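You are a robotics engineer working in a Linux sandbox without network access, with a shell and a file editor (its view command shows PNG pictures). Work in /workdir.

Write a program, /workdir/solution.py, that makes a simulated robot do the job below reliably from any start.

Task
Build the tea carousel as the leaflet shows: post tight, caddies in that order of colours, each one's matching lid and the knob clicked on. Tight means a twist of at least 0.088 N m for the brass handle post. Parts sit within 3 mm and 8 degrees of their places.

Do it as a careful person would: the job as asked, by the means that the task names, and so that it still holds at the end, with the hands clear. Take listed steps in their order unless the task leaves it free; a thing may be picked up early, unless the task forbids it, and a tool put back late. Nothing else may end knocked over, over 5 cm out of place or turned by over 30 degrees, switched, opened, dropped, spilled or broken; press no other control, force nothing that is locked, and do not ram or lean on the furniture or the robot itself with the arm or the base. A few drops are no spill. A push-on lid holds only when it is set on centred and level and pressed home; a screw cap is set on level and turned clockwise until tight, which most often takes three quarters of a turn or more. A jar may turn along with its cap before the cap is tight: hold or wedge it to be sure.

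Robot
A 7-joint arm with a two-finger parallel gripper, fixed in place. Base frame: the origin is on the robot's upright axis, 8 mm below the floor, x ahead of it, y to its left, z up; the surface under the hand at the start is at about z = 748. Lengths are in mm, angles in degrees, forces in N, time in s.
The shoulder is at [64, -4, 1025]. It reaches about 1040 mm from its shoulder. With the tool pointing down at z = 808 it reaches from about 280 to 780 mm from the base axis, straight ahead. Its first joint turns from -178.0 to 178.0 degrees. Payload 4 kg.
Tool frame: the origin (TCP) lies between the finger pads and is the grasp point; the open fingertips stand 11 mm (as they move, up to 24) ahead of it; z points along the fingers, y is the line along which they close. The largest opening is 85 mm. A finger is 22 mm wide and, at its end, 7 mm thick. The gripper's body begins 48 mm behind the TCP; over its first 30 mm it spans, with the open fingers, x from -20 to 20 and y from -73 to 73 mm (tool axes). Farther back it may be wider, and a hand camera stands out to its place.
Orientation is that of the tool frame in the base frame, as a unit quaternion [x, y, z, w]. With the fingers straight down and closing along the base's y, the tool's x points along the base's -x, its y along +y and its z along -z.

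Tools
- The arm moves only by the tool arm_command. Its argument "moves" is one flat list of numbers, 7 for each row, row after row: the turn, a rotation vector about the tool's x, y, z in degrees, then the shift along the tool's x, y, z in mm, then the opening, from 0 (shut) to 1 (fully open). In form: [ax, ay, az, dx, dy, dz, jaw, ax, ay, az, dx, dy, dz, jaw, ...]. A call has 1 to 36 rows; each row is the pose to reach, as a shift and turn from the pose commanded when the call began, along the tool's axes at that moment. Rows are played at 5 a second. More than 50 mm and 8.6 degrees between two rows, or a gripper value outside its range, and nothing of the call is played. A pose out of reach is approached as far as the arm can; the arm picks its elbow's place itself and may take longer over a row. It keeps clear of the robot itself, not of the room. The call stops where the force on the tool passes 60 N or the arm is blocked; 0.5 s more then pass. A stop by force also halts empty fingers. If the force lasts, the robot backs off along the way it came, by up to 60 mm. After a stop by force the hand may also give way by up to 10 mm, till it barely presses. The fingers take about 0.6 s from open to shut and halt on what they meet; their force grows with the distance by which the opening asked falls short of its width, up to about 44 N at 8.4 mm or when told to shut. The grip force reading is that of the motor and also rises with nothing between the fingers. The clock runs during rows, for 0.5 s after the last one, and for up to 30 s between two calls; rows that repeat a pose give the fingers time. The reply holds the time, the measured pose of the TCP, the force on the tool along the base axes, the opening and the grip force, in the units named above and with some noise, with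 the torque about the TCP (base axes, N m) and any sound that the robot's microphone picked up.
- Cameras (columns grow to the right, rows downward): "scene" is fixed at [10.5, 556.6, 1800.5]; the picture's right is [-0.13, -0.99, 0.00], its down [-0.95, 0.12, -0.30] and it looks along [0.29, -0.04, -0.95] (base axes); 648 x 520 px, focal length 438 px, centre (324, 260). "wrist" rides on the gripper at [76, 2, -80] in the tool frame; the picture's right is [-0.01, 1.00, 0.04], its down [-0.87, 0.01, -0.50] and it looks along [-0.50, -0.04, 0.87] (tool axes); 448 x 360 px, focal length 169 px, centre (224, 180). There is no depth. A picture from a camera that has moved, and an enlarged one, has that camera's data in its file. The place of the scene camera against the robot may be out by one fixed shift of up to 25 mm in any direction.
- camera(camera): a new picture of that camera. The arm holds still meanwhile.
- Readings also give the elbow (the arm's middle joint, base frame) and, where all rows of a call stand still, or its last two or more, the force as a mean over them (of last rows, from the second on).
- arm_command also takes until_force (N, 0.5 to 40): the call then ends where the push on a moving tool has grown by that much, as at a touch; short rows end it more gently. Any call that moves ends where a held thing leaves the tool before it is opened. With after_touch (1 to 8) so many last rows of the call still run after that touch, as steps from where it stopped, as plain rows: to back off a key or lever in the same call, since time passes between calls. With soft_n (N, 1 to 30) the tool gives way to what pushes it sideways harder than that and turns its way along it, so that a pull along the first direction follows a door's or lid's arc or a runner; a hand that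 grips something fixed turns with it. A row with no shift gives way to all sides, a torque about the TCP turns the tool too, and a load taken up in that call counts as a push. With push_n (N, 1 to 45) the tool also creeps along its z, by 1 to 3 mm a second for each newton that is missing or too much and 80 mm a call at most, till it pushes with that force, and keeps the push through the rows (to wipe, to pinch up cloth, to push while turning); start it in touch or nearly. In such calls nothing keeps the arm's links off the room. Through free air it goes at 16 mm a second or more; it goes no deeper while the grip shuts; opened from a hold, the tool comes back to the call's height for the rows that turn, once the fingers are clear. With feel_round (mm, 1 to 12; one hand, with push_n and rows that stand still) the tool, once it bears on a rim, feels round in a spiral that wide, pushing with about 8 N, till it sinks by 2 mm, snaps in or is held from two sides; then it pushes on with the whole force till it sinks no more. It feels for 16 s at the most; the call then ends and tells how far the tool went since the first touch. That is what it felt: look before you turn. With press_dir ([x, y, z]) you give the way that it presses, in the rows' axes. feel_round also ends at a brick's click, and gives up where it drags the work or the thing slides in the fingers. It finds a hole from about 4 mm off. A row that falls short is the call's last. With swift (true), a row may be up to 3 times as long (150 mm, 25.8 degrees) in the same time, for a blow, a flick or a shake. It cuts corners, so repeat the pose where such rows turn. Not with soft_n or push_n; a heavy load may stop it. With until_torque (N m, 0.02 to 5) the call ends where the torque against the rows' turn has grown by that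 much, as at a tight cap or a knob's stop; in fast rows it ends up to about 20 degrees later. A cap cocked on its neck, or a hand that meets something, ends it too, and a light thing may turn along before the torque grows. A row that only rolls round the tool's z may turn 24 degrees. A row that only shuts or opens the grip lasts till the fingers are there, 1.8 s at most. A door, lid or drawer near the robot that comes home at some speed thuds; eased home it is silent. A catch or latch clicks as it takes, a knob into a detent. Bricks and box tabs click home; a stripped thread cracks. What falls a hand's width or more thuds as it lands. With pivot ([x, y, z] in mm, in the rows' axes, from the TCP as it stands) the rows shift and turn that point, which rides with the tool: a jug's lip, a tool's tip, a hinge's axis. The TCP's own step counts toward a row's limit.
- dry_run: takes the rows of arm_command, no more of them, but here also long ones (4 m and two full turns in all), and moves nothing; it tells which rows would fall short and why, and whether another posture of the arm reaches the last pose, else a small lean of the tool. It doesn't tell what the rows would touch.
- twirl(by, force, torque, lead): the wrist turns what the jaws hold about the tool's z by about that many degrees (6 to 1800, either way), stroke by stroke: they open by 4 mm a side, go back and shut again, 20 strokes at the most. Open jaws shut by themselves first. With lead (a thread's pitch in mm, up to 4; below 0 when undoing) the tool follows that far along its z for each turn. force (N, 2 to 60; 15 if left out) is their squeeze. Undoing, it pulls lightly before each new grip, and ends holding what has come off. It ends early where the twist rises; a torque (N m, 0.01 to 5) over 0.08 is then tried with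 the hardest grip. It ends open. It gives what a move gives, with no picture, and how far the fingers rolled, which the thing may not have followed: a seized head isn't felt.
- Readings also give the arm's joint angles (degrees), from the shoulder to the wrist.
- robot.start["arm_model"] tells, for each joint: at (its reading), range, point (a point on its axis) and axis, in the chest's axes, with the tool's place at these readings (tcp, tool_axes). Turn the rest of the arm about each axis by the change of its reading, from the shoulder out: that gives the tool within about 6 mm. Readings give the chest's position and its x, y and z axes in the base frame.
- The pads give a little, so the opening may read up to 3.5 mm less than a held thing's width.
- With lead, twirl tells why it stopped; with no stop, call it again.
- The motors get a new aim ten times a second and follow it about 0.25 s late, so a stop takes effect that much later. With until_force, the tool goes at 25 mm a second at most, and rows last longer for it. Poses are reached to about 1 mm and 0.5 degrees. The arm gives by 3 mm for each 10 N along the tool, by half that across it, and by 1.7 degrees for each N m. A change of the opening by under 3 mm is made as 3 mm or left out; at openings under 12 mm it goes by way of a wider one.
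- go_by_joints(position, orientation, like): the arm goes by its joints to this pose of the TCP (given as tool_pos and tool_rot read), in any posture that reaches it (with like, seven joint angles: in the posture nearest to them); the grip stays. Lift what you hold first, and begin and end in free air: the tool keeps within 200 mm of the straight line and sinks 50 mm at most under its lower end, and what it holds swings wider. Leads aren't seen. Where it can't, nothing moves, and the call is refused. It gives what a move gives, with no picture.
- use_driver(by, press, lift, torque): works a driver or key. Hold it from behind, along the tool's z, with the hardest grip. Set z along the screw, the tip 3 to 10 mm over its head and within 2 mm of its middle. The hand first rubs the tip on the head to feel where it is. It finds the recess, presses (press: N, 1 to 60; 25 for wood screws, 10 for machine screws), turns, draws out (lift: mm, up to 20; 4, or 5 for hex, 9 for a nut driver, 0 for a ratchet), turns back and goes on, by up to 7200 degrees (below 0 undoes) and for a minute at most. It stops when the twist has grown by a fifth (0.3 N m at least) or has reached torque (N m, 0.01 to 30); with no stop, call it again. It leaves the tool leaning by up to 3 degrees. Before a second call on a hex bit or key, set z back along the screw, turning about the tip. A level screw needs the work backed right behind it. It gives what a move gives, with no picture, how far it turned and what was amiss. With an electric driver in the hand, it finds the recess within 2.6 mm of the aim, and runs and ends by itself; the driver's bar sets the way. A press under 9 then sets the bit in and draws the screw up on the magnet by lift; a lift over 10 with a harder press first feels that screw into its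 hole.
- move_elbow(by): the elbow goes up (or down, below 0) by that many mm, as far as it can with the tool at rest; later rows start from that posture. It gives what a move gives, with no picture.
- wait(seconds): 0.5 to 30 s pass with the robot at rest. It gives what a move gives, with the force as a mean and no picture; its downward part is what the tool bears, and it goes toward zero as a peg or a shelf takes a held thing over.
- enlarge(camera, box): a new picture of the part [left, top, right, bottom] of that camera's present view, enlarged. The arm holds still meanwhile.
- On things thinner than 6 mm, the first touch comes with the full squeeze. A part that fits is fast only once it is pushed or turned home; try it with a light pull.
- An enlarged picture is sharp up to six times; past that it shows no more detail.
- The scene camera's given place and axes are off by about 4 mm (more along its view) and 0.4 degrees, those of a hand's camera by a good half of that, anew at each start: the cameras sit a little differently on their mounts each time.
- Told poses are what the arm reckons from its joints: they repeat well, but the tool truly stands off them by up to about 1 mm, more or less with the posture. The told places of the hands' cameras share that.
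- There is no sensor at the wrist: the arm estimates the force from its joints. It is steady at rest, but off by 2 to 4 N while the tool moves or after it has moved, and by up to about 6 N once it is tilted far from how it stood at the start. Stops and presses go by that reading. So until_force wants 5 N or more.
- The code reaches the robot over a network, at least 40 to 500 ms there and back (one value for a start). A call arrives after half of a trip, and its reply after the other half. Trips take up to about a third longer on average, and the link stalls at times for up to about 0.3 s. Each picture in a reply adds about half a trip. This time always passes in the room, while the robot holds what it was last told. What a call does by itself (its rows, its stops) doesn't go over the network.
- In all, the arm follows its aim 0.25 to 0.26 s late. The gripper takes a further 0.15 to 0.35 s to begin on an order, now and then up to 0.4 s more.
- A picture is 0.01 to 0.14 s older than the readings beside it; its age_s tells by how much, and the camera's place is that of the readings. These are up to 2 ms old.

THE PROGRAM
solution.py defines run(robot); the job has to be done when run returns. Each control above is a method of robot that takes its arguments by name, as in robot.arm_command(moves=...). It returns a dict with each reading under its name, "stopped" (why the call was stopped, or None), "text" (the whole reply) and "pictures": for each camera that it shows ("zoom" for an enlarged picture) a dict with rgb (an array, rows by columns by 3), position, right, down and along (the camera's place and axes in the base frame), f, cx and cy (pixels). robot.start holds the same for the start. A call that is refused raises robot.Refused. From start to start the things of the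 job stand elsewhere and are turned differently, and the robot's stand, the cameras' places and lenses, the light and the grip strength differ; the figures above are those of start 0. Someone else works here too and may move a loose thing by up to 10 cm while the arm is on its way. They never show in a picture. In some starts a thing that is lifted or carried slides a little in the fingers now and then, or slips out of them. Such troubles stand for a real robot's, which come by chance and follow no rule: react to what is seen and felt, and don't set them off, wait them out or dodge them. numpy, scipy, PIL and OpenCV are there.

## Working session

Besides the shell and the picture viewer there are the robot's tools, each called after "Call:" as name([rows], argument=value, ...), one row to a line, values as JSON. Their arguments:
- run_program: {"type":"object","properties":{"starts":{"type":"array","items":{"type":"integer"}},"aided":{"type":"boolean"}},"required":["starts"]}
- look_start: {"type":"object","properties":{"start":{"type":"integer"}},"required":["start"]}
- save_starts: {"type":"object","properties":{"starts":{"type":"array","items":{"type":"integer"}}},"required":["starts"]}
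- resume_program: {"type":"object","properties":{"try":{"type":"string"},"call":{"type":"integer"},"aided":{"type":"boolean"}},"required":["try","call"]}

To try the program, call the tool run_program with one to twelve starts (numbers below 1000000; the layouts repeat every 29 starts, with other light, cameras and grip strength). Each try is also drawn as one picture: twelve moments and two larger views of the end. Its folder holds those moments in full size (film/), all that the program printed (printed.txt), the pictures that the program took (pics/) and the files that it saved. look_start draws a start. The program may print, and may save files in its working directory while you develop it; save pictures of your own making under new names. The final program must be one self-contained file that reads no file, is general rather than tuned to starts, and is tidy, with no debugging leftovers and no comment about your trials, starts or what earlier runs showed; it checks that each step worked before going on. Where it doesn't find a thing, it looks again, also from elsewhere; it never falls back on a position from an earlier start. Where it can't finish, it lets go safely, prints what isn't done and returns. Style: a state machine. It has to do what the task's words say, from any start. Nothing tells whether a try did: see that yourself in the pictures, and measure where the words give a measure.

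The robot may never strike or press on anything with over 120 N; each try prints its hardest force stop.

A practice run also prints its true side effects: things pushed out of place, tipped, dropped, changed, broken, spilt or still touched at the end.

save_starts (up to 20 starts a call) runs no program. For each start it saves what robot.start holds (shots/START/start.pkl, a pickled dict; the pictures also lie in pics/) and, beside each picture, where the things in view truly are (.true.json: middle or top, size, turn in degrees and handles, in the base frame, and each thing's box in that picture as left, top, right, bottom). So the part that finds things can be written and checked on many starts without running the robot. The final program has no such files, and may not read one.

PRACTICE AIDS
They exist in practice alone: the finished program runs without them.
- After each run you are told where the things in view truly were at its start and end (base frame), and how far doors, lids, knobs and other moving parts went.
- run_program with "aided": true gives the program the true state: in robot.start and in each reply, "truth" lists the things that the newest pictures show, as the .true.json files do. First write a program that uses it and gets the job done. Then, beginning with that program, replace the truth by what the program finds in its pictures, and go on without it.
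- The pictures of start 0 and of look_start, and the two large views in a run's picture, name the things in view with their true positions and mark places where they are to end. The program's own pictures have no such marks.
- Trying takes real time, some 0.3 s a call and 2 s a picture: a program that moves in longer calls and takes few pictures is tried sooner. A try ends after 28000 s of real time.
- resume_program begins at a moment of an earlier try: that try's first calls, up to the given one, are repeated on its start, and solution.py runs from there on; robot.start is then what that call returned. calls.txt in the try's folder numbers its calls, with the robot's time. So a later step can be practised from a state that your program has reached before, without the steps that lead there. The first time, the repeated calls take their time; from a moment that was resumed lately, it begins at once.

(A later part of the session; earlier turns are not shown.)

```bash
cd /workdir; mkdir -p tmp; python3 -c "
from PIL import Image
import os
ss=[s for s in range(16) if s!=14]
for j in range(0,15,6):
    im=Image.new('RGB',(648*3,520*2))
    for i,s in enumerate(ss[j:j+6]):
        im.paste(Image.open(f'shots/{s}/pics/000_scene.png'),((i%3)*648,(i//3)*520))
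    im.save(f'tmp/m{j}.png')
"
python3 - <<'E'
import pickle,json
for s in range(16):
    if s==14: continue
    st=pickle.load(open(f'/workdir/shots/{s}/start.pkl','rb'))
    print(s,st['tool_pos'],st['tool_rot'],st['joint angles'],st['chest position'],st['pictures']['scene']['position'],st['pictures']['scene']['along'],st['pictures']['scene']['f'],st['pictures']['wrist']['f'])
    T={}
    for c in('scene','wrist'):
        for t in json.load(open(f'/workdir/shots/{s}/pics/000_{c}.true.json'))['things']: T[t['name']]=t
    for n,t in T.items():
        print('   ',n,t['centre'],t['size'],t['yaw'],t['tilt'],t['foot_top_z'], round((t['centre'][0]**2+t['centre'][1]**2)**.5))
E
```

```text
0 [340.3, 308.3, 1049.6] [0.0, 1.0, 0.0, -0.001] [46.6, 15.3, -1.1, 87.9, 0.2, 76.9, 132.3] [0.0, -0.1, 1024.9] [  10.5  556.6 1800.5] [ 0.2949 -0.0382 -0.9548] 437.9 169.0
    marble carousel foot [368.0, 583.0, 797.0] [132.0, 132.0, 81.0] -176.0 0 [757.0, 838.0] 689
    steel bearing [19.0, 633.0, 761.0] [49.0, 49.0, 8.0] 129.0 0 [757.0, 764.0] 633
    wooden turntable [153.0, 723.0, 778.0] [173.0, 173.0, 41.0] 165.0 0 [757.0, 798.0] 739
    red tea caddy [671.0, 335.0, 776.0] [41.0, 41.0, 57.0] -25.0 0 [748.0, 805.0] 750
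    yellow tea caddy [258.0, 384.0, 785.0] [41.0, 41.0, 57.0] 28.0 0 [757.0, 813.0] 463
    green tea caddy [482.0, 267.0, 785.0] [41.0, 41.0, 57.0] 81.0 0 [757.0, 813.0] 551
    blue tea caddy [536.0, 324.0, 785.0] [41.0, 41.0, 57.0] -169.0 0 [757.0, 813.0] 626
    white tea caddy [445.0, 149.0, 776.0] [41.0, 41.0, 57.0] -165.0 0 [748.0, 805.0] 469
    black tea caddy [494.0, 522.0, 785.0] [41.0, 41.0, 57.0] 54.0 0 [757.0, 813.0] 719
    brass handle post [72.0, 581.0, 768.0] [26.0, 26.0, 75.0] 57.0 95 [751.0, 784.0] 585
    wooden knob [146.0, 520.0, 771.0] [32.0, 32.0, 29.0] 82.0 0 [757.0, 786.0] 540
    red caddy lid [403.0, 326.0, 764.0] [43.0, 43.0, 15.0] -16.0 0 [757.0, 771.0] 518
    yellow caddy lid [175.0, 433.0, 764.0] [43.0, 43.0, 15.0] 35.0 0 [757.0, 771.0] 467
    green caddy lid [284.0, 307.0, 764.0] [43.0, 43.0, 15.0] 60.0 0 [757.0, 771.0] 418
    blue caddy lid [417.0, 465.0, 764.0] [43.0, 43.0, 15.0] 115.0 0 [757.0, 771.0] 625
    white caddy lid [327.0, 300.0, 764.0] [43.0, 43.0, 15.0] 21.0 0 [757.0, 771.0] 444
1 [327.2, 323.1, 1095.1] [0.0, 1.0, 0.0, 0.0] [50.2, 14.6, 0.0, 80.4, 0.0, 85.0, 129.7] [-0.2, -0.1, 1024.8] [ 355.4   38.  1823.4] [ 0.1655  0.1349 -0.9769] 593.3 168.7
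    marble carousel foot [558.0, 206.0, 803.0] [148.0, 148.0, 91.0] -87.0 0 [757.0, 848.0] 595
    steel bearing [432.0, 581.0, 753.0] [55.0, 55.0, 8.0] 100.0 0 [748.0, 757.0] 724
    wooden turntable [623.0, 419.0, 780.0] [194.0, 194.0, 46.0] -55.0 0 [757.0, 804.0] 751
    red tea caddy [675.0, -31.0, 789.0] [46.0, 46.0, 63.0] -8.0 0 [757.0, 820.0] 676
    yellow tea caddy [625.0, -189.0, 780.0] [46.0, 46.0, 63.0] -97.0 0 [748.0, 812.0] 653
    green tea caddy [672.0, 200.0, 789.0] [46.0, 46.0, 63.0] 96.0 0 [757.0, 820.0] 701
    blue tea caddy [394.0, -58.0, 789.0] [46.0, 46.0, 63.0] -80.0 0 [757.0, 820.0] 398
    white tea caddy [714.0, -97.0, 785.0] [46.0, 46.0, 63.0] 84.0 16 [748.0, 822.0] 721
    black tea caddy [671.0, 76.0, 789.0] [46.0, 46.0, 63.0] -119.0 0 [757.0, 820.0] 675
    brass handle post [388.0, 456.0, 767.0] [30.0, 30.0, 84.0] 82.0 84 [742.0, 792.0] 599
    wooden knob [416.0, 280.0, 774.0] [36.0, 36.0, 33.0] 87.0 0 [757.0, 790.0] 501
    red caddy lid [424.0, -206.0, 757.0] [49.0, 49.0, 16.0] -88.0 0 [748.0, 765.0] 471
    yellow caddy lid [512.0, 71.0, 765.0] [49.0, 49.0, 16.0] -170.0 0 [757.0, 774.0] 517
    green caddy lid [412.0, -131.0, 765.0] [49.0, 49.0, 16.0] 72.0 0 [757.0, 774.0] 432
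    blue caddy lid [416.0, 155.0, 765.0] [49.0, 49.0, 16.0] -61.0 0 [757.0, 774.0] 444
    white caddy lid [426.0, 62.0, 765.0] [49.0, 49.0, 16.0] 148.0 0 [757.0, 774.0] 430
2 [273.2, 375.9, 1064.0] [0.0, 1.0, 0.0, 0.0] [60.2, 16.9, -0.1, 82.9, 0.0, 80.1, 119.8] [0.1, -0.1, 1024.7] [-190.9  904.8 1538. ] [ 0.4507 -0.4181 -0.7887] 557.4 136.8
    marble carousel foot [299.0, 637.0, 782.0] [132.0, 132.0, 81.0] -89.0 0 [741.0, 822.0] 704
    steel bearing [-17.0, 707.0, 745.0] [49.0, 49.0, 8.0] -137.0 0 [741.0, 749.0] 707
    wooden turntable [162.0, 757.0, 762.0] [173.0, 173.0, 41.0] 124.0 0 [741.0, 783.0] 774
    blue tea caddy [504.0, 465.0, 769.0] [41.0, 41.0, 56.0] -20.0 0 [741.0, 798.0] 686
    yellow tea caddy [385.0, 471.0, 769.0] [41.0, 41.0, 56.0] 25.0 0 [741.0, 798.0] 608
    green tea caddy [468.0, 213.0, 761.0] [41.0, 41.0, 56.0] 104.0 0 [733.0, 789.0] 514
    red tea caddy [603.0, 361.0, 761.0] [41.0, 41.0, 56.0] 62.0 0 [733.0, 789.0] 703
    white tea caddy [256.0, 403.0, 769.0] [41.0, 41.0, 56.0] -178.0 0 [741.0, 798.0] 477
    black tea caddy [103.0, 610.0, 769.0] [41.0, 41.0, 56.0] -167.0 0 [741.0, 798.0] 619
    brass handle post [88.0, 546.0, 751.0] [26.0, 26.0, 75.0] 79.0 93 [734.0, 768.0] 553
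    wooden knob [-4.0, 651.0, 756.0] [32.0, 32.0, 29.0] -75.0 0 [741.0, 770.0] 651
    blue caddy lid [291.0, 460.0, 749.0] [43.0, 43.0, 15.0] 157.0 0 [741.0, 756.0] 544
    yellow caddy lid [297.0, 336.0, 749.0] [43.0, 43.0, 15.0] 146.0 0 [741.0, 756.0] 448
    green caddy lid [359.0, 260.0, 749.0] [43.0, 43.0, 15.0] 165.0 0 [741.0, 756.0] 443
    red caddy lid [416.0, 330.0, 749.0] [43.0, 43.0, 15.0] -147.0 0 [741.0, 756.0] 531
    white caddy lid [329.0, 419.0, 749.0] [43.0, 43.0, 15.0] -17.0 0 [741.0, 756.0] 533
3 [437.5, 142.6, 1063.1] [0.0, 1.0, 0.0, 0.0] [-21.9, 23.6, -62.6, 86.9, 21.0, 82.2, 138.4] [-0.0, 0.1, 1024.9] [  63.4  298.6 1759.4] [ 0.22    0.1522 -0.9636] 573.3 170.8
    marble carousel foot [265.0, 613.0, 781.0] [134.0, 134.0, 82.0] -44.0 0 [740.0, 822.0] 668
    steel bearing [-38.0, 764.0, 744.0] [50.0, 50.0, 8.0] -101.0 0 [740.0, 747.0] 765
    wooden turntable [153.0, 792.0, 761.0] [176.0, 176.0, 42.0] -61.0 0 [740.0, 782.0] 807
    red tea caddy [556.0, 461.0, 769.0] [42.0, 42.0, 57.0] -148.0 0 [740.0, 797.0] 722
    yellow tea caddy [354.0, 413.0, 769.0] [42.0, 42.0, 57.0] -157.0 0 [740.0, 797.0] 544
    green tea caddy [460.0, 658.0, 764.0] [42.0, 42.0, 57.0] -90.0 55 [724.0, 805.0] 803
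    blue tea caddy [504.0, 507.0, 769.0] [42.0, 42.0, 57.0] 161.0 0 [740.0, 797.0] 715
    white tea caddy [394.0, 207.0, 760.0] [42.0, 42.0, 57.0] 119.0 0 [731.0, 789.0] 445
    black tea caddy [439.0, 461.0, 769.0] [42.0, 42.0, 57.0] -50.0 0 [740.0, 797.0] 637
    brass handle post [94.0, 600.0, 751.0] [27.0, 27.0, 77.0] 158.0 95 [734.0, 768.0] 607
    wooden knob [388.0, 544.0, 755.0] [33.0, 33.0, 30.0] 84.0 0 [740.0, 770.0] 668
    red caddy lid [292.0, 475.0, 747.0] [44.0, 44.0, 15.0] -143.0 0 [740.0, 755.0] 558
    yellow caddy lid [147.0, 517.0, 747.0] [44.0, 44.0, 15.0] -31.0 0 [740.0, 755.0] 537
    green caddy lid [537.0, 315.0, 739.0] [44.0, 44.0, 15.0] 69.0 0 [731.0, 746.0] 623
    blue caddy lid [364.0, 258.0, 747.0] [44.0, 44.0, 15.0] -165.0 0 [740.0, 755.0] 446
    white caddy lid [439.0, 261.0, 739.0] [44.0, 44.0, 15.0] -39.0 0 [731.0, 746.0] 511
4 [433.9, 167.8, 1026.1] [0.0, 1.0, 0.0, 0.0] [-4.8, 19.5, -39.6, 91.4, 12.8, 73.6, 143.3] [0.1, 0.1, 1024.6] [ 251.9  381.7 1799.4] [ 0.1722 -0.0891 -0.981 ] 508.5 136.1
    marble carousel foot [610.0, 368.0, 794.0] [144.0, 144.0, 89.0] -12.0 0 [749.0, 838.0] 712
    steel bearing [355.0, 673.0, 753.0] [54.0, 54.0, 8.0] -122.0 0 [749.0, 758.0] 761
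    wooden turntable [553.0, 563.0, 772.0] [190.0, 190.0, 45.0] 163.0 0 [749.0, 795.0] 789
    green tea caddy [528.0, 243.0, 780.0] [45.0, 45.0, 62.0] -46.0 0 [749.0, 811.0] 581
    yellow tea caddy [670.0, 54.0, 780.0] [45.0, 45.0, 62.0] -126.0 0 [749.0, 811.0] 672
    red tea caddy [602.0, 179.0, 780.0] [45.0, 45.0, 62.0] -103.0 0 [749.0, 811.0] 628
    blue tea caddy [541.0, 128.0, 780.0] [45.0, 45.0, 62.0] 98.0 0 [749.0, 811.0] 556
    white tea caddy [404.0, 266.0, 780.0] [45.0, 45.0, 62.0] 28.0 0 [749.0, 811.0] 484
    black tea caddy [619.0, 248.0, 780.0] [45.0, 45.0, 62.0] -132.0 0 [749.0, 811.0] 667
    brass handle post [331.0, 475.0, 757.0] [29.0, 29.0, 83.0] -166.0 104 [729.0, 785.0] 579
    wooden knob [394.0, 475.0, 765.0] [35.0, 35.0, 32.0] -17.0 0 [749.0, 781.0] 617
    green caddy lid [376.0, 330.0, 757.0] [47.0, 47.0, 16.0] 68.0 0 [749.0, 765.0] 500
    yellow caddy lid [420.0, 33.0, 757.0] [47.0, 47.0, 16.0] -117.0 0 [749.0, 765.0] 421
    red caddy lid [682.0, 8.0, 753.0] [47.0, 47.0, 16.0] 13.0 12 [739.0, 768.0] 682
    blue caddy lid [391.0, -50.0, 748.0] [47.0, 47.0, 16.0] -84.0 0 [741.0, 756.0] 394
    white caddy lid [547.0, -45.0, 748.0] [47.0, 47.0, 16.0] -48.0 0 [741.0, 756.0] 549
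5 [206.0, 464.3, 999.5] [0.0, 1.0, 0.001, 0.0] [72.2, 26.3, -0.3, 80.9, 0.1, 72.7, 107.5] [-0.1, 0.1, 1024.8] [ 388.4  113.4 1729.5] [-0.0668  0.3393 -0.9383] 560.4 150.7
    marble carousel foot [348.0, 578.0, 790.0] [131.0, 131.0, 80.0] -180.0 0 [750.0, 830.0] 675
    steel bearing [-18.0, 654.0, 754.0] [48.0, 48.0, 7.0] -159.0 0 [750.0, 757.0] 654
    wooden turntable [151.0, 712.0, 770.0] [172.0, 172.0, 41.0] 136.0 0 [750.0, 791.0] 728
    green tea caddy [597.0, 297.0, 769.0] [41.0, 41.0, 56.0] -100.0 0 [741.0, 797.0] 667
    yellow tea caddy [598.0, 429.0, 778.0] [41.0, 41.0, 56.0] 59.0 0 [750.0, 806.0] 736
    red tea caddy [514.0, 484.0, 778.0] [41.0, 41.0, 56.0] 114.0 0 [750.0, 806.0] 706
    blue tea caddy [415.0, 340.0, 778.0] [41.0, 41.0, 56.0] 101.0 0 [750.0, 806.0] 536
    white tea caddy [435.0, 490.0, 778.0] [41.0, 41.0, 56.0] 0.0 0 [750.0, 806.0] 655
    black tea caddy [652.0, 368.0, 769.0] [41.0, 41.0, 56.0] -44.0 0 [741.0, 797.0] 749
    brass handle post [88.0, 561.0, 761.0] [26.0, 26.0, 75.0] -2.0 95 [744.0, 777.0] 568
    wooden knob [107.0, 469.0, 764.0] [32.0, 32.0, 29.0] -54.0 0 [750.0, 779.0] 481
    green caddy lid [411.0, 213.0, 757.0] [43.0, 43.0, 14.0] -119.0 0 [750.0, 764.0] 463
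    yellow caddy lid [312.0, 285.0, 757.0] [43.0, 43.0, 14.0] 177.0 0 [750.0, 764.0] 423
    red caddy lid [378.0, 406.0, 757.0] [43.0, 43.0, 14.0] 146.0 0 [750.0, 764.0] 555
    blue caddy lid [218.0, 391.0, 757.0] [43.0, 43.0, 14.0] 91.0 0 [750.0, 764.0] 448
    white caddy lid [524.0, 211.0, 748.0] [43.0, 43.0, 14.0] -11.0 0 [741.0, 756.0] 565
6 [350.0, 275.2, 1030.1] [0.001, 1.0, 0.0, 0.0] [37.3, 14.0, -7.6, 93.4, 1.9, 72.7, 134.7] [-0.1, 0.0, 1024.7] [  73.4  582.9 1770.3] [ 0.2545 -0.0597 -0.9652] 524.0 159.6
    marble carousel foot [286.0, 619.0, 784.0] [131.0, 131.0, 80.0] -149.0 0 [744.0, 825.0] 682
    steel bearing [12.0, 737.0, 748.0] [49.0, 49.0, 7.0] 105.0 0 [744.0, 752.0] 737
    wooden turntable [204.0, 806.0, 765.0] [172.0, 172.0, 41.0] -155.0 0 [744.0, 785.0] 831
    green tea caddy [563.0, 272.0, 764.0] [41.0, 41.0, 56.0] 33.0 0 [736.0, 792.0] 625
    yellow tea caddy [611.0, 478.0, 772.0] [41.0, 41.0, 56.0] -80.0 0 [744.0, 800.0] 776
    red tea caddy [636.0, 421.0, 772.0] [41.0, 41.0, 56.0] 48.0 0 [744.0, 800.0] 763
    blue tea caddy [508.0, 558.0, 772.0] [41.0, 41.0, 56.0] 121.0 0 [744.0, 800.0] 755
    white tea caddy [484.0, 460.0, 772.0] [41.0, 41.0, 56.0] 67.0 0 [744.0, 800.0] 668
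    black tea caddy [436.0, 495.0, 772.0] [41.0, 41.0, 56.0] 50.0 0 [744.0, 800.0] 660
    brass handle post [330.0, 481.0, 755.0] [26.0, 26.0, 75.0] 140.0 95 [739.0, 771.0] 583
    wooden knob [291.0, 438.0, 759.0] [32.0, 32.0, 29.0] -96.0 0 [744.0, 773.0] 526
    green caddy lid [379.0, 299.0, 751.0] [43.0, 43.0, 14.0] 32.0 0 [744.0, 759.0] 483
    yellow caddy lid [466.0, 283.0, 751.0] [43.0, 43.0, 14.0] -15.0 0 [744.0, 759.0] 545
    red caddy lid [431.0, 694.0, 751.0] [43.0, 43.0, 14.0] -110.0 0 [744.0, 759.0] 817
    blue caddy lid [219.0, 510.0, 751.0] [43.0, 43.0, 14.0] -56.0 0 [744.0, 759.0] 555
    white caddy lid [516.0, 364.0, 751.0] [43.0, 43.0, 14.0] -28.0 0 [744.0, 759.0] 631
7 [359.5, 285.6, 1033.3] [0.001, 1.0, 0.0, -0.001] [39.4, 15.7, -5.3, 90.5, 1.4, 73.9, 134.9] [-0.1, -0.1, 1024.9] [-116.6  388.9 1747.3] [ 0.3204  0.1147 -0.9403] 688.0 151.9
    marble carousel foot [213.0, 552.0, 792.0] [138.0, 138.0, 85.0] -27.0 0 [749.0, 834.0] 592
    steel bearing [-117.0, 649.0, 751.0] [51.0, 51.0, 8.0] 111.0 15 [738.0, 764.0] 659
    wooden turntable [74.0, 686.0, 771.0] [181.0, 181.0, 43.0] 9.0 0 [749.0, 793.0] 690
    red tea caddy [378.0, 615.0, 762.0] [43.0, 43.0, 59.0] -41.0 90 [734.0, 790.0] 722
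    yellow tea caddy [297.0, 444.0, 779.0] [43.0, 43.0, 59.0] 142.0 0 [749.0, 808.0] 534
    green tea caddy [281.0, 628.0, 779.0] [43.0, 43.0, 59.0] -131.0 0 [749.0, 808.0] 688
    blue tea caddy [484.0, 281.0, 770.0] [43.0, 43.0, 59.0] -24.0 0 [740.0, 800.0] 560
    white tea caddy [562.0, 334.0, 770.0] [43.0, 43.0, 59.0] -127.0 0 [740.0, 800.0] 654
    black tea caddy [434.0, 491.0, 779.0] [43.0, 43.0, 59.0] 57.0 0 [749.0, 808.0] 655
    brass handle post [152.0, 432.0, 761.0] [28.0, 28.0, 79.0] 91.0 95 [743.0, 778.0] 458
    wooden knob [39.0, 543.0, 765.0] [33.0, 33.0, 31.0] 31.0 0 [749.0, 780.0] 544
    red caddy lid [228.0, 324.0, 757.0] [45.0, 45.0, 15.0] -180.0 0 [749.0, 765.0] 396
    yellow caddy lid [248.0, 409.0, 757.0] [45.0, 45.0, 15.0] 103.0 0 [749.0, 765.0] 478
    green caddy lid [419.0, 178.0, 748.0] [45.0, 45.0, 15.0] -142.0 0 [740.0, 756.0] 455
    blue caddy lid [361.0, 411.0, 757.0] [45.0, 45.0, 15.0] -55.0 0 [749.0, 765.0] 547
    white caddy lid [544.0, 438.0, 756.0] [45.0, 45.0, 15.0] 50.0 21 [740.0, 771.0] 698
8 [294.6, 353.2, 1061.2] [0.0, 1.0, 0.0, 0.0] [53.8, 16.0, -3.3, 84.9, 0.9, 79.2, 122.9] [0.1, -0.1, 1024.9] [ 116.   475.5 1779.3] [ 0.2806  0.0345 -0.9592] 670.2 157.0
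    marble carousel foot [404.0, 528.0, 792.0] [141.0, 141.0, 87.0] -67.0 0 [749.0, 836.0] 665
    steel bearing [124.0, 699.0, 753.0] [53.0, 53.0, 8.0] 127.0 0 [749.0, 757.0] 710
    wooden turntable [282.0, 732.0, 771.0] [186.0, 186.0, 44.0] -65.0 0 [749.0, 793.0] 784
    green tea caddy [524.0, 566.0, 779.0] [44.0, 44.0, 61.0] 177.0 0 [749.0, 809.0] 771
    yellow tea caddy [460.0, 434.0, 779.0] [44.0, 44.0, 61.0] -17.0 0 [749.0, 809.0] 632
    red tea caddy [693.0, 473.0, 762.0] [44.0, 44.0, 61.0] 128.0 90 [733.0, 791.0] 839
    blue tea caddy [538.0, 120.0, 770.0] [44.0, 44.0, 61.0] 169.0 0 [740.0, 801.0] 551
    white tea caddy [769.0, 289.0, 762.0] [44.0, 44.0, 61.0] 40.0 90 [737.0, 787.0] 822
    black tea caddy [579.0, 353.0, 779.0] [44.0, 44.0, 61.0] 98.0 0 [749.0, 809.0] 678
    brass handle post [340.0, 451.0, 761.0] [28.0, 28.0, 81.0] -47.0 95 [743.0, 778.0] 565
    wooden knob [169.0, 626.0, 764.0] [34.0, 34.0, 31.0] 50.0 0 [749.0, 780.0] 648
    green caddy lid [396.0, 281.0, 757.0] [46.0, 46.0, 16.0] -166.0 0 [749.0, 764.0] 486
    yellow caddy lid [572.0, 468.0, 757.0] [46.0, 46.0, 16.0] 176.0 0 [749.0, 764.0] 739
    red caddy lid [467.0, 172.0, 757.0] [46.0, 46.0, 16.0] -166.0 0 [749.0, 764.0] 498
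    blue caddy lid [339.0, 354.0, 757.0] [46.0, 46.0, 16.0] -149.0 0 [749.0, 764.0] 490
    white caddy lid [644.0, 256.0, 755.0] [46.0, 46.0, 16.0] -43.0 18 [739.0, 770.0] 693
9 [365.0, 361.5, 992.4] [0.0, 1.0, 0.0, 0.0] [45.0, 25.1, -7.0, 84.5, 3.1, 70.6, 127.6] [0.1, 0.0, 1024.7] [ -34.1  501.  1810.6] [ 0.2787 -0.0282 -0.96  ] 542.9 142.5
    marble carousel foot [264.0, 577.0, 787.0] [134.0, 134.0, 82.0] -120.0 0 [746.0, 828.0] 635
    steel bearing [-19.0, 743.0, 750.0] [50.0, 50.0, 8.0] 94.0 0 [746.0, 753.0] 743
    wooden turntable [165.0, 810.0, 767.0] [176.0, 176.0, 42.0] 91.0 0 [746.0, 788.0] 827
    red tea caddy [440.0, 243.0, 766.0] [42.0, 42.0, 57.0] 54.0 0 [737.0, 795.0] 503
    yellow tea caddy [388.0, 508.0, 774.0] [42.0, 42.0, 57.0] -169.0 0 [746.0, 803.0] 639
    green tea caddy [474.0, 618.0, 770.0] [42.0, 42.0, 57.0] -39.0 17 [736.0, 805.0] 779
    blue tea caddy [623.0, 411.0, 766.0] [42.0, 42.0, 57.0] 43.0 0 [737.0, 795.0] 746
    white tea caddy [280.0, 469.0, 774.0] [42.0, 42.0, 57.0] -67.0 0 [746.0, 803.0] 546
    black tea caddy [376.0, 685.0, 774.0] [42.0, 42.0, 57.0] 75.0 0 [746.0, 803.0] 781
    brass handle post [94.0, 638.0, 757.0] [27.0, 27.0, 76.0] 134.0 95 [740.0, 774.0] 645
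    wooden knob [100.0, 571.0, 761.0] [32.0, 32.0, 30.0] 104.0 0 [746.0, 775.0] 580
    red caddy lid [371.0, 275.0, 753.0] [44.0, 44.0, 15.0] 171.0 0 [746.0, 761.0] 462
    yellow caddy lid [354.0, 436.0, 753.0] [44.0, 44.0, 15.0] 122.0 0 [746.0, 761.0] 562
    green caddy lid [406.0, 344.0, 753.0] [44.0, 44.0, 15.0] -64.0 0 [746.0, 761.0] 532
    blue caddy lid [229.0, 434.0, 753.0] [44.0, 44.0, 15.0] -44.0 0 [746.0, 761.0] 491
    white caddy lid [152.0, 532.0, 753.0] [44.0, 44.0, 15.0] -95.0 0 [746.0, 761.0] 553
10 [449.6, 97.1, 1107.8] [0.001, 1.0, 0.0, 0.0] [-30.3, 23.9, -68.1, 80.0, 22.1, 90.6, 144.3] [0.0, 0.1, 1024.8] [  98.8  497.1 1804.3] [ 0.1304 -0.054  -0.99  ] 435.6 142.4
    marble carousel foot [315.0, 593.0, 797.0] [132.0, 132.0, 81.0] -50.0 0 [757.0, 838.0] 671
    steel bearing [6.0, 703.0, 761.0] [49.0, 49.0, 8.0] 31.0 0 [757.0, 764.0] 703
    wooden turntable [182.0, 746.0, 777.0] [173.0, 173.0, 41.0] 8.0 0 [757.0, 798.0] 768
    blue tea caddy [361.0, 348.0, 785.0] [41.0, 41.0, 56.0] 30.0 0 [757.0, 813.0] 501
    yellow tea caddy [372.0, 745.0, 781.0] [41.0, 41.0, 56.0] 50.0 16 [747.0, 814.0] 833
    red tea caddy [428.0, 512.0, 785.0] [41.0, 41.0, 56.0] 26.0 0 [757.0, 813.0] 667
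    green tea caddy [597.0, 318.0, 776.0] [41.0, 41.0, 56.0] -45.0 0 [748.0, 805.0] 676
    white tea caddy [577.0, 385.0, 785.0] [41.0, 41.0, 56.0] -132.0 0 [757.0, 813.0] 694
    black tea caddy [461.0, 586.0, 785.0] [41.0, 41.0, 56.0] 39.0 0 [757.0, 813.0] 746
    brass handle post [37.0, 640.0, 767.0] [26.0, 26.0, 75.0] 174.0 97 [745.0, 788.0] 641
    wooden knob [243.0, 457.0, 771.0] [32.0, 32.0, 29.0] 91.0 0 [757.0, 786.0] 518
    blue caddy lid [449.0, 210.0, 760.0] [43.0, 43.0, 15.0] 141.0 13 [747.0, 773.0] 496
    yellow caddy lid [352.0, 452.0, 764.0] [43.0, 43.0, 15.0] -78.0 0 [757.0, 771.0] 573
    red caddy lid [523.0, 567.0, 762.0] [43.0, 43.0, 15.0] -39.0 19 [747.0, 777.0] 771
    green caddy lid [176.0, 526.0, 764.0] [43.0, 43.0, 15.0] 99.0 0 [757.0, 771.0] 555
    white caddy lid [684.0, 385.0, 755.0] [43.0, 43.0, 15.0] 76.0 0 [748.0, 763.0] 785
11 [437.0, 68.5, 1060.4] [0.0, 1.0, 0.001, 0.001] [-38.8, 23.3, -70.3, 90.8, 22.1, 81.4, 146.7] [-0.1, 0.1, 1024.8] [ 242.9  280.3 1762.4] [ 0.1031  0.1528 -0.9829] 488.6 170.2
    marble carousel foot [401.0, 514.0, 781.0] [133.0, 133.0, 82.0] -58.0 0 [740.0, 822.0] 652
    steel bearing [66.0, 692.0, 744.0] [49.0, 49.0, 8.0] -67.0 0 [740.0, 748.0] 695
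    wooden turntable [267.0, 727.0, 761.0] [175.0, 175.0, 42.0] -134.0 0 [740.0, 782.0] 774
    red tea caddy [526.0, 658.0, 752.0] [42.0, 42.0, 57.0] 131.0 90 [729.0, 776.0] 842
    yellow tea caddy [577.0, 442.0, 769.0] [42.0, 42.0, 57.0] 23.0 0 [740.0, 797.0] 727
    green tea caddy [481.0, 425.0, 769.0] [42.0, 42.0, 57.0] 133.0 0 [740.0, 797.0] 642
    blue tea caddy [703.0, 268.0, 760.0] [42.0, 42.0, 57.0] 47.0 0 [731.0, 788.0] 752
    white tea caddy [595.0, 350.0, 769.0] [42.0, 42.0, 57.0] -8.0 0 [740.0, 797.0] 690
    black tea caddy [263.0, 432.0, 769.0] [42.0, 42.0, 57.0] -72.0 0 [740.0, 797.0] 506
    brass handle post [203.0, 607.0, 751.0] [27.0, 27.0, 76.0] -152.0 95 [735.0, 768.0] 640
    wooden knob [121.0, 561.0, 746.0] [32.0, 32.0, 29.0] -18.0 0 [731.0, 761.0] 574
    red caddy lid [597.0, 237.0, 748.0] [44.0, 44.0, 15.0] 176.0 0 [740.0, 755.0] 642
    yellow caddy lid [476.0, 179.0, 748.0] [44.0, 44.0, 15.0] 166.0 0 [740.0, 755.0] 509
    green caddy lid [543.0, 290.0, 748.0] [44.0, 44.0, 15.0] -25.0 0 [740.0, 755.0] 616
    blue caddy lid [352.0, 272.0, 744.0] [44.0, 44.0, 15.0] 77.0 14 [729.0, 758.0] 445
    white caddy lid [227.0, 505.0, 748.0] [44.0, 44.0, 15.0] -5.0 0 [740.0, 755.0] 554
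12 [256.9, 381.1, 1056.4] [-0.002, 1.0, 0.0, 0.0] [61.7, 16.7, -1.1, 84.6, 0.3, 78.7, 117.4] [0.1, -0.0, 1024.8] [  77.7  155.9 2082.6] [ 0.1911  0.2141 -0.9579] 714.3 170.9
    marble carousel foot [291.0, 530.0, 787.0] [144.0, 144.0, 88.0] -63.0 0 [742.0, 831.0] 605
    steel bearing [-1.0, 624.0, 747.0] [53.0, 53.0, 8.0] -69.0 0 [742.0, 751.0] 624
    wooden turntable [191.0, 692.0, 765.0] [189.0, 189.0, 45.0] 43.0 0 [742.0, 788.0] 718
    green tea caddy [509.0, 168.0, 765.0] [45.0, 45.0, 62.0] 60.0 0 [734.0, 795.0] 536
    yellow tea caddy [555.0, 418.0, 773.0] [45.0, 45.0, 62.0] 118.0 0 [742.0, 804.0] 695
    red tea caddy [490.0, 481.0, 773.0] [45.0, 45.0, 62.0] -62.0 0 [742.0, 804.0] 687
    blue tea caddy [601.0, 336.0, 773.0] [45.0, 45.0, 62.0] -94.0 0 [742.0, 804.0] 689
    white tea caddy [158.0, 503.0, 773.0] [45.0, 45.0, 62.0] -64.0 0 [742.0, 804.0] 527
    black tea caddy [214.0, 349.0, 769.0] [45.0, 45.0, 62.0] 110.0 13 [732.0, 806.0] 409
    brass handle post [206.0, 447.0, 754.0] [29.0, 29.0, 82.0] 165.0 95 [736.0, 772.0] 492
    wooden knob [76.0, 539.0, 758.0] [35.0, 35.0, 32.0] -31.0 0 [742.0, 774.0] 544
    green caddy lid [404.0, 311.0, 750.0] [47.0, 47.0, 16.0] -121.0 0 [742.0, 758.0] 510
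    yellow caddy lid [395.0, 199.0, 750.0] [47.0, 47.0, 16.0] -161.0 0 [742.0, 758.0] 442
    red caddy lid [375.0, 388.0, 750.0] [47.0, 47.0, 16.0] -33.0 0 [742.0, 758.0] 540
    blue caddy lid [310.0, 293.0, 750.0] [47.0, 47.0, 16.0] -104.0 0 [742.0, 758.0] 427
    white caddy lid [505.0, 298.0, 750.0] [47.0, 47.0, 16.0] 76.0 0 [742.0, 758.0] 586
13 [333.0, 297.7, 1090.0] [0.0, 1.0, 0.0, 0.0] [42.1, 12.8, -6.7, 83.9, 1.5, 83.4, 131.2] [-0.0, 0.3, 1024.7] [ 353.   -53.2 1749.7] [ 0.1975  0.1509 -0.9686] 409.8 152.7
    marble carousel foot [616.0, 275.0, 784.0] [131.0, 131.0, 80.0] -67.0 0 [744.0, 824.0] 675
    steel bearing [406.0, 565.0, 747.0] [49.0, 49.0, 7.0] -54.0 0 [744.0, 751.0] 696
    wooden turntable [575.0, 474.0, 764.0] [172.0, 172.0, 41.0] -92.0 0 [744.0, 785.0] 745
    green tea caddy [686.0, -119.0, 763.0] [41.0, 41.0, 56.0] -108.0 0 [735.0, 791.0] 696
    yellow tea caddy [514.0, -127.0, 763.0] [41.0, 41.0, 56.0] 55.0 0 [735.0, 791.0] 529
    red tea caddy [683.0, 80.0, 772.0] [41.0, 41.0, 56.0] -160.0 0 [744.0, 800.0] 688
    blue tea caddy [723.0, -4.0, 767.0] [41.0, 41.0, 56.0] -4.0 12 [735.0, 799.0] 723
    white tea caddy [577.0, 128.0, 772.0] [41.0, 41.0, 56.0] -79.0 0 [744.0, 800.0] 591
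    black tea caddy [438.0, 247.0, 772.0] [41.0, 41.0, 56.0] 103.0 0 [744.0, 800.0] 503
    brass handle post [402.0, 476.0, 755.0] [26.0, 26.0, 75.0] 72.0 95 [738.0, 771.0] 623
    wooden knob [388.0, 382.0, 758.0] [32.0, 32.0, 29.0] 144.0 0 [744.0, 773.0] 544
    green caddy lid [495.0, -28.0, 751.0] [43.0, 43.0, 14.0] 101.0 0 [744.0, 758.0] 496
    yellow caddy lid [420.0, -121.0, 743.0] [43.0, 43.0, 14.0] -111.0 0 [735.0, 750.0] 437
    red caddy lid [402.0, 70.0, 751.0] [43.0, 43.0, 14.0] 58.0 0 [744.0, 758.0] 408
    blue caddy lid [486.0, 116.0, 751.0] [43.0, 43.0, 14.0] -40.0 0 [744.0, 758.0] 500
    white caddy lid [585.0, 70.0, 751.0] [43.0, 43.0, 14.0] 32.0 0 [744.0, 758.0] 589
15 [-36.0, 457.8, 1020.2] [0.001, 1.0, 0.0, -0.001] [94.0, 23.6, -11.5, 81.9, 4.7, 74.9, 74.1] [0.0, -0.0, 1024.9] [  94.6  445.5 1845.2] [ 0.163   0.0948 -0.9821] 627.1 145.5
    marble carousel foot [287.0, 666.0, 796.0] [151.0, 151.0, 93.0] -51.0 0 [750.0, 843.0] 725
    steel bearing [23.0, 714.0, 754.0] [56.0, 56.0, 9.0] -82.0 0 [750.0, 759.0] 714
    wooden turntable [151.0, 806.0, 774.0] [198.0, 198.0, 47.0] -8.0 0 [750.0, 797.0] 820
    blue tea caddy [396.0, 454.0, 782.0] [47.0, 47.0, 65.0] -139.0 0 [750.0, 815.0] 602
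    yellow tea caddy [535.0, 336.0, 774.0] [47.0, 47.0, 65.0] -137.0 0 [742.0, 806.0] 632
    red tea caddy [375.0, 583.0, 782.0] [47.0, 47.0, 65.0] -94.0 0 [750.0, 815.0] 693
    green tea caddy [491.0, 263.0, 774.0] [47.0, 47.0, 65.0] 77.0 0 [742.0, 806.0] 557
    white tea caddy [475.0, 619.0, 782.0] [47.0, 47.0, 65.0] 72.0 0 [750.0, 815.0] 780
    black tea caddy [104.0, 536.0, 779.0] [47.0, 47.0, 65.0] 18.0 15 [739.0, 819.0] 546
    brass handle post [186.0, 534.0, 763.0] [30.0, 30.0, 86.0] 52.0 95 [744.0, 782.0] 565
    wooden knob [-19.0, 668.0, 767.0] [37.0, 37.0, 33.0] -29.0 0 [750.0, 783.0] 668
    blue caddy lid [462.0, 385.0, 758.0] [50.0, 50.0, 17.0] -6.0 0 [750.0, 767.0] 601
    yellow caddy lid [399.0, 319.0, 758.0] [50.0, 50.0, 17.0] -59.0 0 [750.0, 767.0] 511
    red caddy lid [522.0, 506.0, 758.0] [50.0, 50.0, 17.0] -21.0 0 [750.0, 767.0] 727
    green caddy lid [260.0, 486.0, 758.0] [50.0, 50.0, 17.0] 50.0 0 [750.0, 767.0] 551
    white caddy lid [630.0, 420.0, 750.0] [50.0, 50.0, 17.0] 135.0 0 [742.0, 758.0] 757
```

View /workdir/tmp/m0.png

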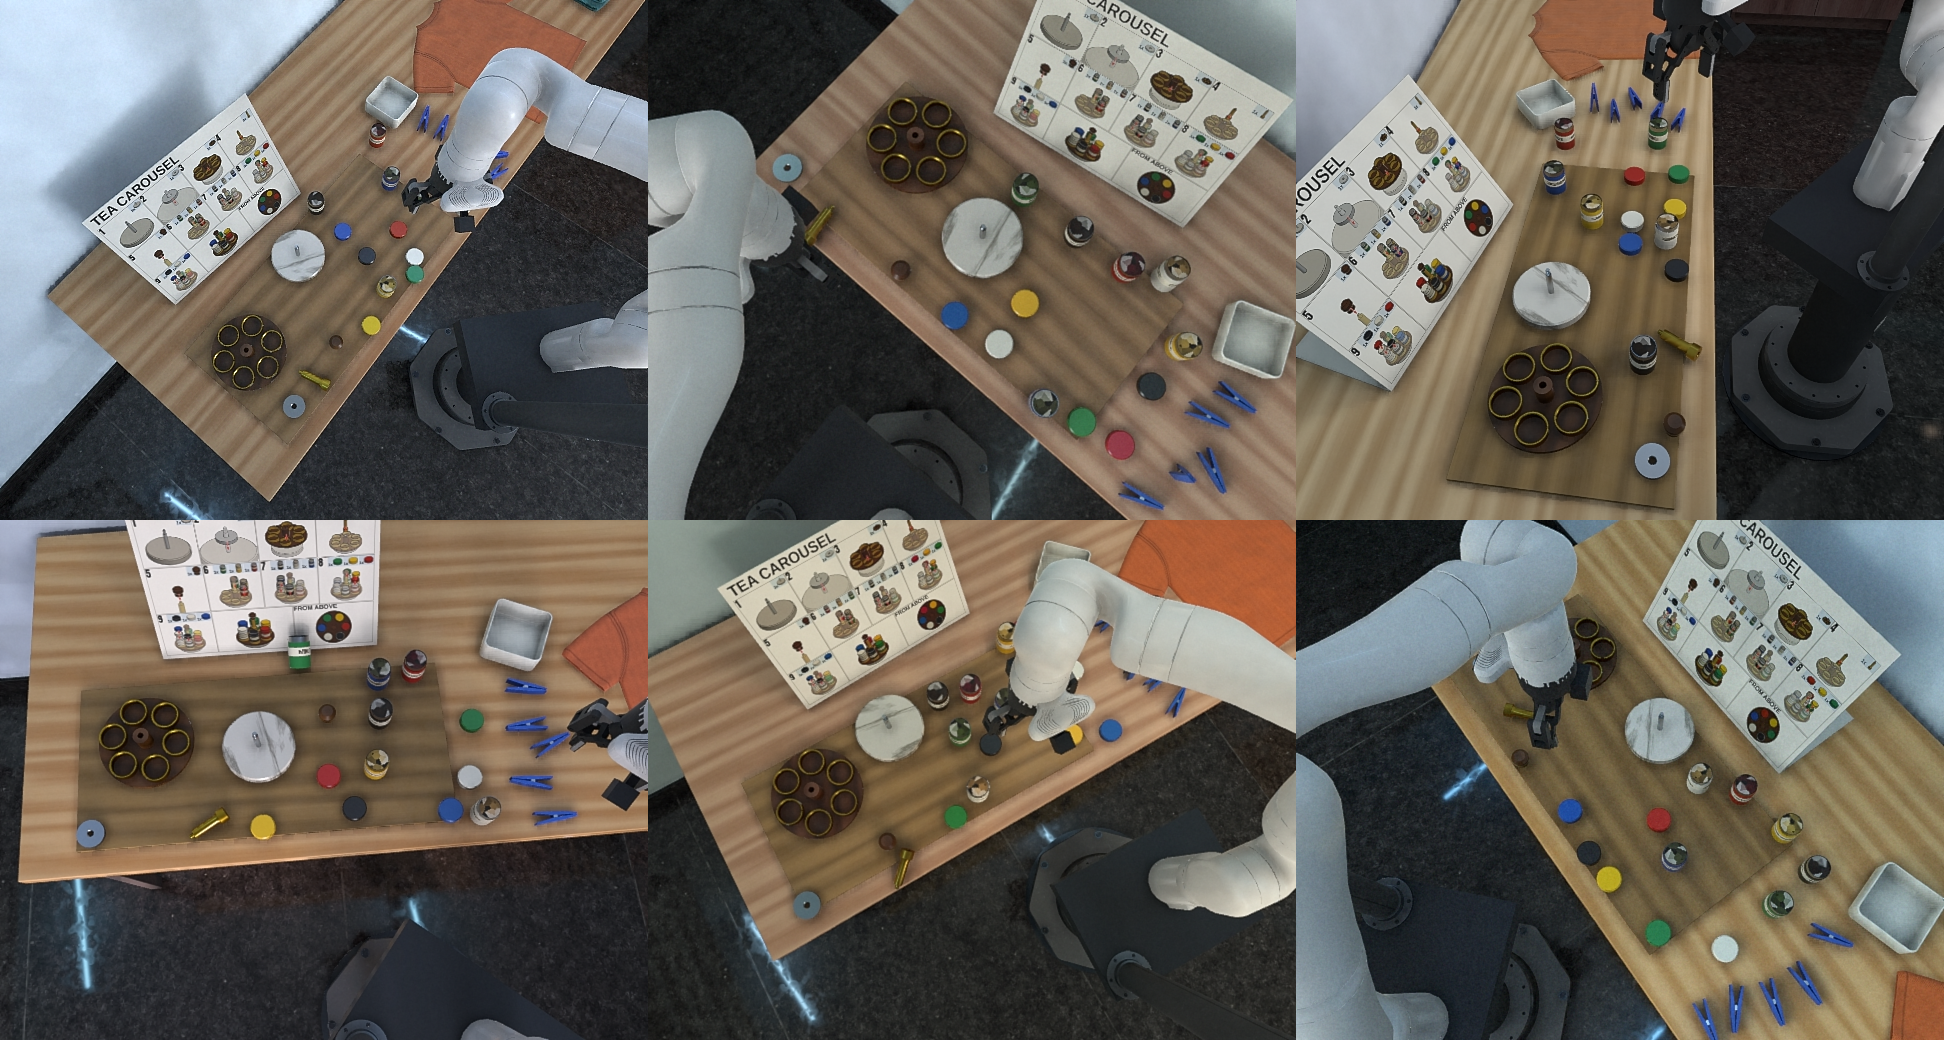

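View /workdir/tmp/m6.png

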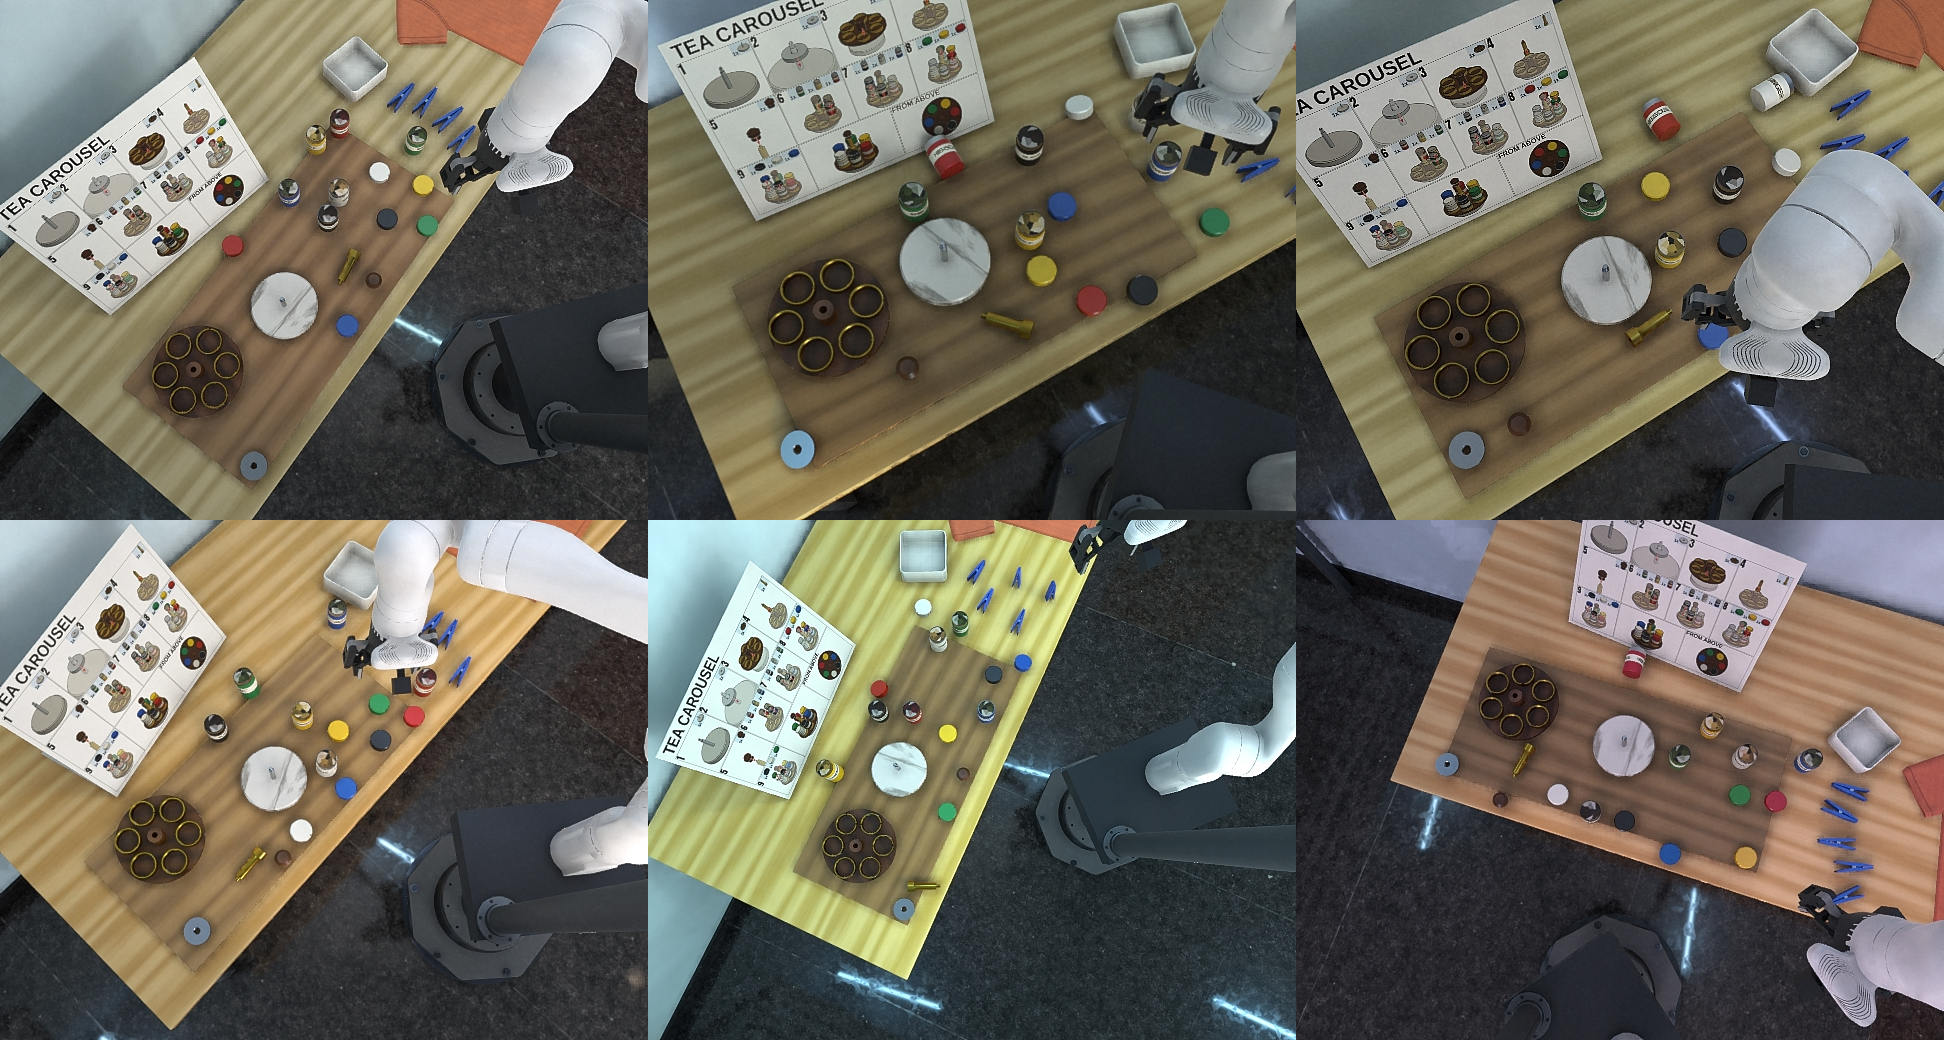

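```bash
cd /workdir; cat > solution.py <<'E'
import numpy as np, pickle
def run(robot):
    T={t['name']:t for t in robot.start['truth']}
    print(robot.start['truth'][:2])
    r=robot.enlarge(camera='scene',box=[80,90,305,305]); print(r['text']); print({k:(v if k!='rgb' else v.shape) for k,v in r['pictures']['zoom'].items()})
    for b in ([100,165,208,252],[170,105,278,192],[140,220,248,307],[195,155,303,242]):
        r=robot.enlarge(camera='scene',box=b); print(r['t'])
    for n in ('marble carousel foot','wooden turntable','brass handle post','yellow tea caddy'):
        b=T[n]['box'];cx,cy=(b[0]+b[2])/2,(b[1]+b[3])/2
        r=robot.enlarge(camera='scene',box=[cx-54,cy-43,cx+54,cy+43]); print(r['t'])
    print({k:(v if k!='rgb' else v.shape) for k,v in r['pictures']['zoom'].items()})
    r=robot.enlarge(camera='wrist',box=[200,60,320,160]); print(r['t'])
    print({k:(v if k!='rgb' else v.shape) for k,v in r['pictures']['zoom'].items()})
    r=robot.arm_command(moves=[0,0,0,0,0,-10,1]); print(r['text']); print(r.keys(), r['pictures'].keys())
    r=robot.dry_run(moves=[0,0,0,-600,300,200,1]); print(r['text']); print(r.keys())
    r=robot.wait(seconds=0.5); print(r['text']); print(r.keys())
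    print([a for a in dir(robot) if not a.startswith('_')])
E
```

```text
(no output)
```

Call:
run_program(starts=[0], aided=true)

```text
start 0: the program crashed; ended at 1 s after 2 calls; force stops 0; side effects: none; picture: runs/002_start0/film.png
truly, at the start (base frame, mm): marble carousel foot middle [368.0, 583.0, 797.0], turned -176.0 degrees; steel bearing middle [19.0, 633.0, 761.0], turned 129.0 degrees; wooden turntable middle [153.0, 723.0, 778.0], turned 165.0 degrees; red tea caddy middle [671.0, 335.0, 776.0], turned -25.0 degrees; yellow tea caddy middle [258.0, 384.0, 785.0], turned 28.0 degrees; green tea caddy middle [482.0, 267.0, 785.0], turned 81.0 degrees; blue tea caddy middle [536.0, 324.0, 785.0], turned -169.0 degrees; white tea caddy middle [445.0, 149.0, 776.0], turned -165.0 degrees; black tea caddy middle [494.0, 522.0, 785.0], turned 54.0 degrees; brass handle post middle [72.0, 581.0, 768.0], turned 57.0 degrees; wooden knob middle [146.0, 520.0, 771.0], turned 82.0 degrees; red caddy lid middle [403.0, 326.0, 764.0], turned -16.0 degrees; yellow caddy lid middle [175.0, 433.0, 764.0], turned 35.0 degrees; green caddy lid middle [284.0, 307.0, 764.0], turned 60.0 degrees; blue caddy lid middle [417.0, 465.0, 764.0], turned 115.0 degrees; white caddy lid middle [327.0, 300.0, 764.0], turned 21.0 degrees
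truly, at the end (base frame, mm): marble carousel foot middle [368.0, 583.0, 797.0], turned -176.0 degrees; steel bearing middle [19.0, 633.0, 761.0], turned 129.0 degrees; wooden turntable middle [153.0, 723.0, 778.0], turned 165.0 degrees; red tea caddy middle [671.0, 335.0, 776.0], turned -25.0 degrees; yellow tea caddy middle [258.0, 384.0, 785.0], turned 28.0 degrees; green tea caddy middle [482.0, 267.0, 785.0], turned 81.0 degrees; blue tea caddy middle [536.0, 324.0, 785.0], turned -169.0 degrees; white tea caddy middle [445.0, 149.0, 776.0], turned -165.0 degrees; black tea caddy middle [494.0, 522.0, 785.0], turned 54.0 degrees; brass handle post middle [72.0, 581.0, 768.0], turned 57.0 degrees; wooden knob middle [146.0, 520.0, 771.0], turned 82.0 degrees; red caddy lid middle [403.0, 326.0, 764.0], turned -16.0 degrees; yellow caddy lid middle [175.0, 433.0, 764.0], turned 35.0 degrees; green caddy lid middle [284.0, 307.0, 764.0], turned 60.0 degrees; blue caddy lid middle [417.0, 465.0, 764.0], turned 115.0 degrees; white caddy lid middle [327.0, 300.0, 764.0], turned 21.0 degrees
[{'name': 'marble carousel foot', 'centre': [368.0, 583.0, 797.0], 'size': [132.0, 132.0, 81.0], 'yaw': -176.0, 'tilt': 0, 'foot_top_z': [757.0, 838.0]}, {'name': 'steel bearing', 'centre': [19.0, 633.0, 761.0], 'size': [49.0, 49.0, 8.0], 'yaw': 129.0, 'tilt': 0, 'foot_top_z': [757.0, 764.0]}]
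2.42 times; it has an f, cx and cy of its own
{'position': array([  10.5,  556.6, 1800.5]), 'right': array([-0.1285, -0.9917,  0.    ]), 'down': array([-0.9469,  0.1227, -0.2973]), 'along': array([ 0.2949, -0.0382, -0.9548]), 'f': 1059.1, 'cx': 642.0, 'cy': 411.2, 'age_s': 0.098, 'rgb': (520, 648, 3)}
Traceback (most recent call last):
  File "solution.py", line 7, in run
    r=robot.enlarge(camera='scene',box=b); print(r['t'])
                                                 ~^^^^^
KeyError: 't'
```

```bash
cd /workdir; cat > solution.py <<'E'
import numpy as np, pickle
def run(robot):
    for b in ([100,165,208,252],[170,105,278,192],[140,220,248,307],[195,155,303,242]):
        r=robot.enlarge(camera='scene',box=b)
    print(r.keys())
    for cx,cy in ((298,256),(249,352),(310,385),(395,275)):
        r=robot.enlarge(camera='scene',box=[cx-54,cy-43,cx+54,cy+43])
    r=robot.enlarge(camera='wrist',box=[200,60,320,160])
    print({k:(v if k!='rgb' else v.shape) for k,v in r['pictures']['zoom'].items()})
    r=robot.arm_command(moves=[0,0,0,0,0,-10,1]); print(r['text']); print(r.keys(), r['pictures'].keys())
    r=robot.dry_run(moves=[0,0,0,-600,300,200,1]); print(r['text']); print(r.keys())
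    r=robot.dry_run(moves=[0,0,0,-60,30,20,1]); print(r['text']); print(r)
    r=robot.wait(seconds=0.5); print(r['text']); print(r.keys())
    r=robot.camera(camera='wrist'); print(r['text']); print(r.keys())
E
```

```text
(no output)
```

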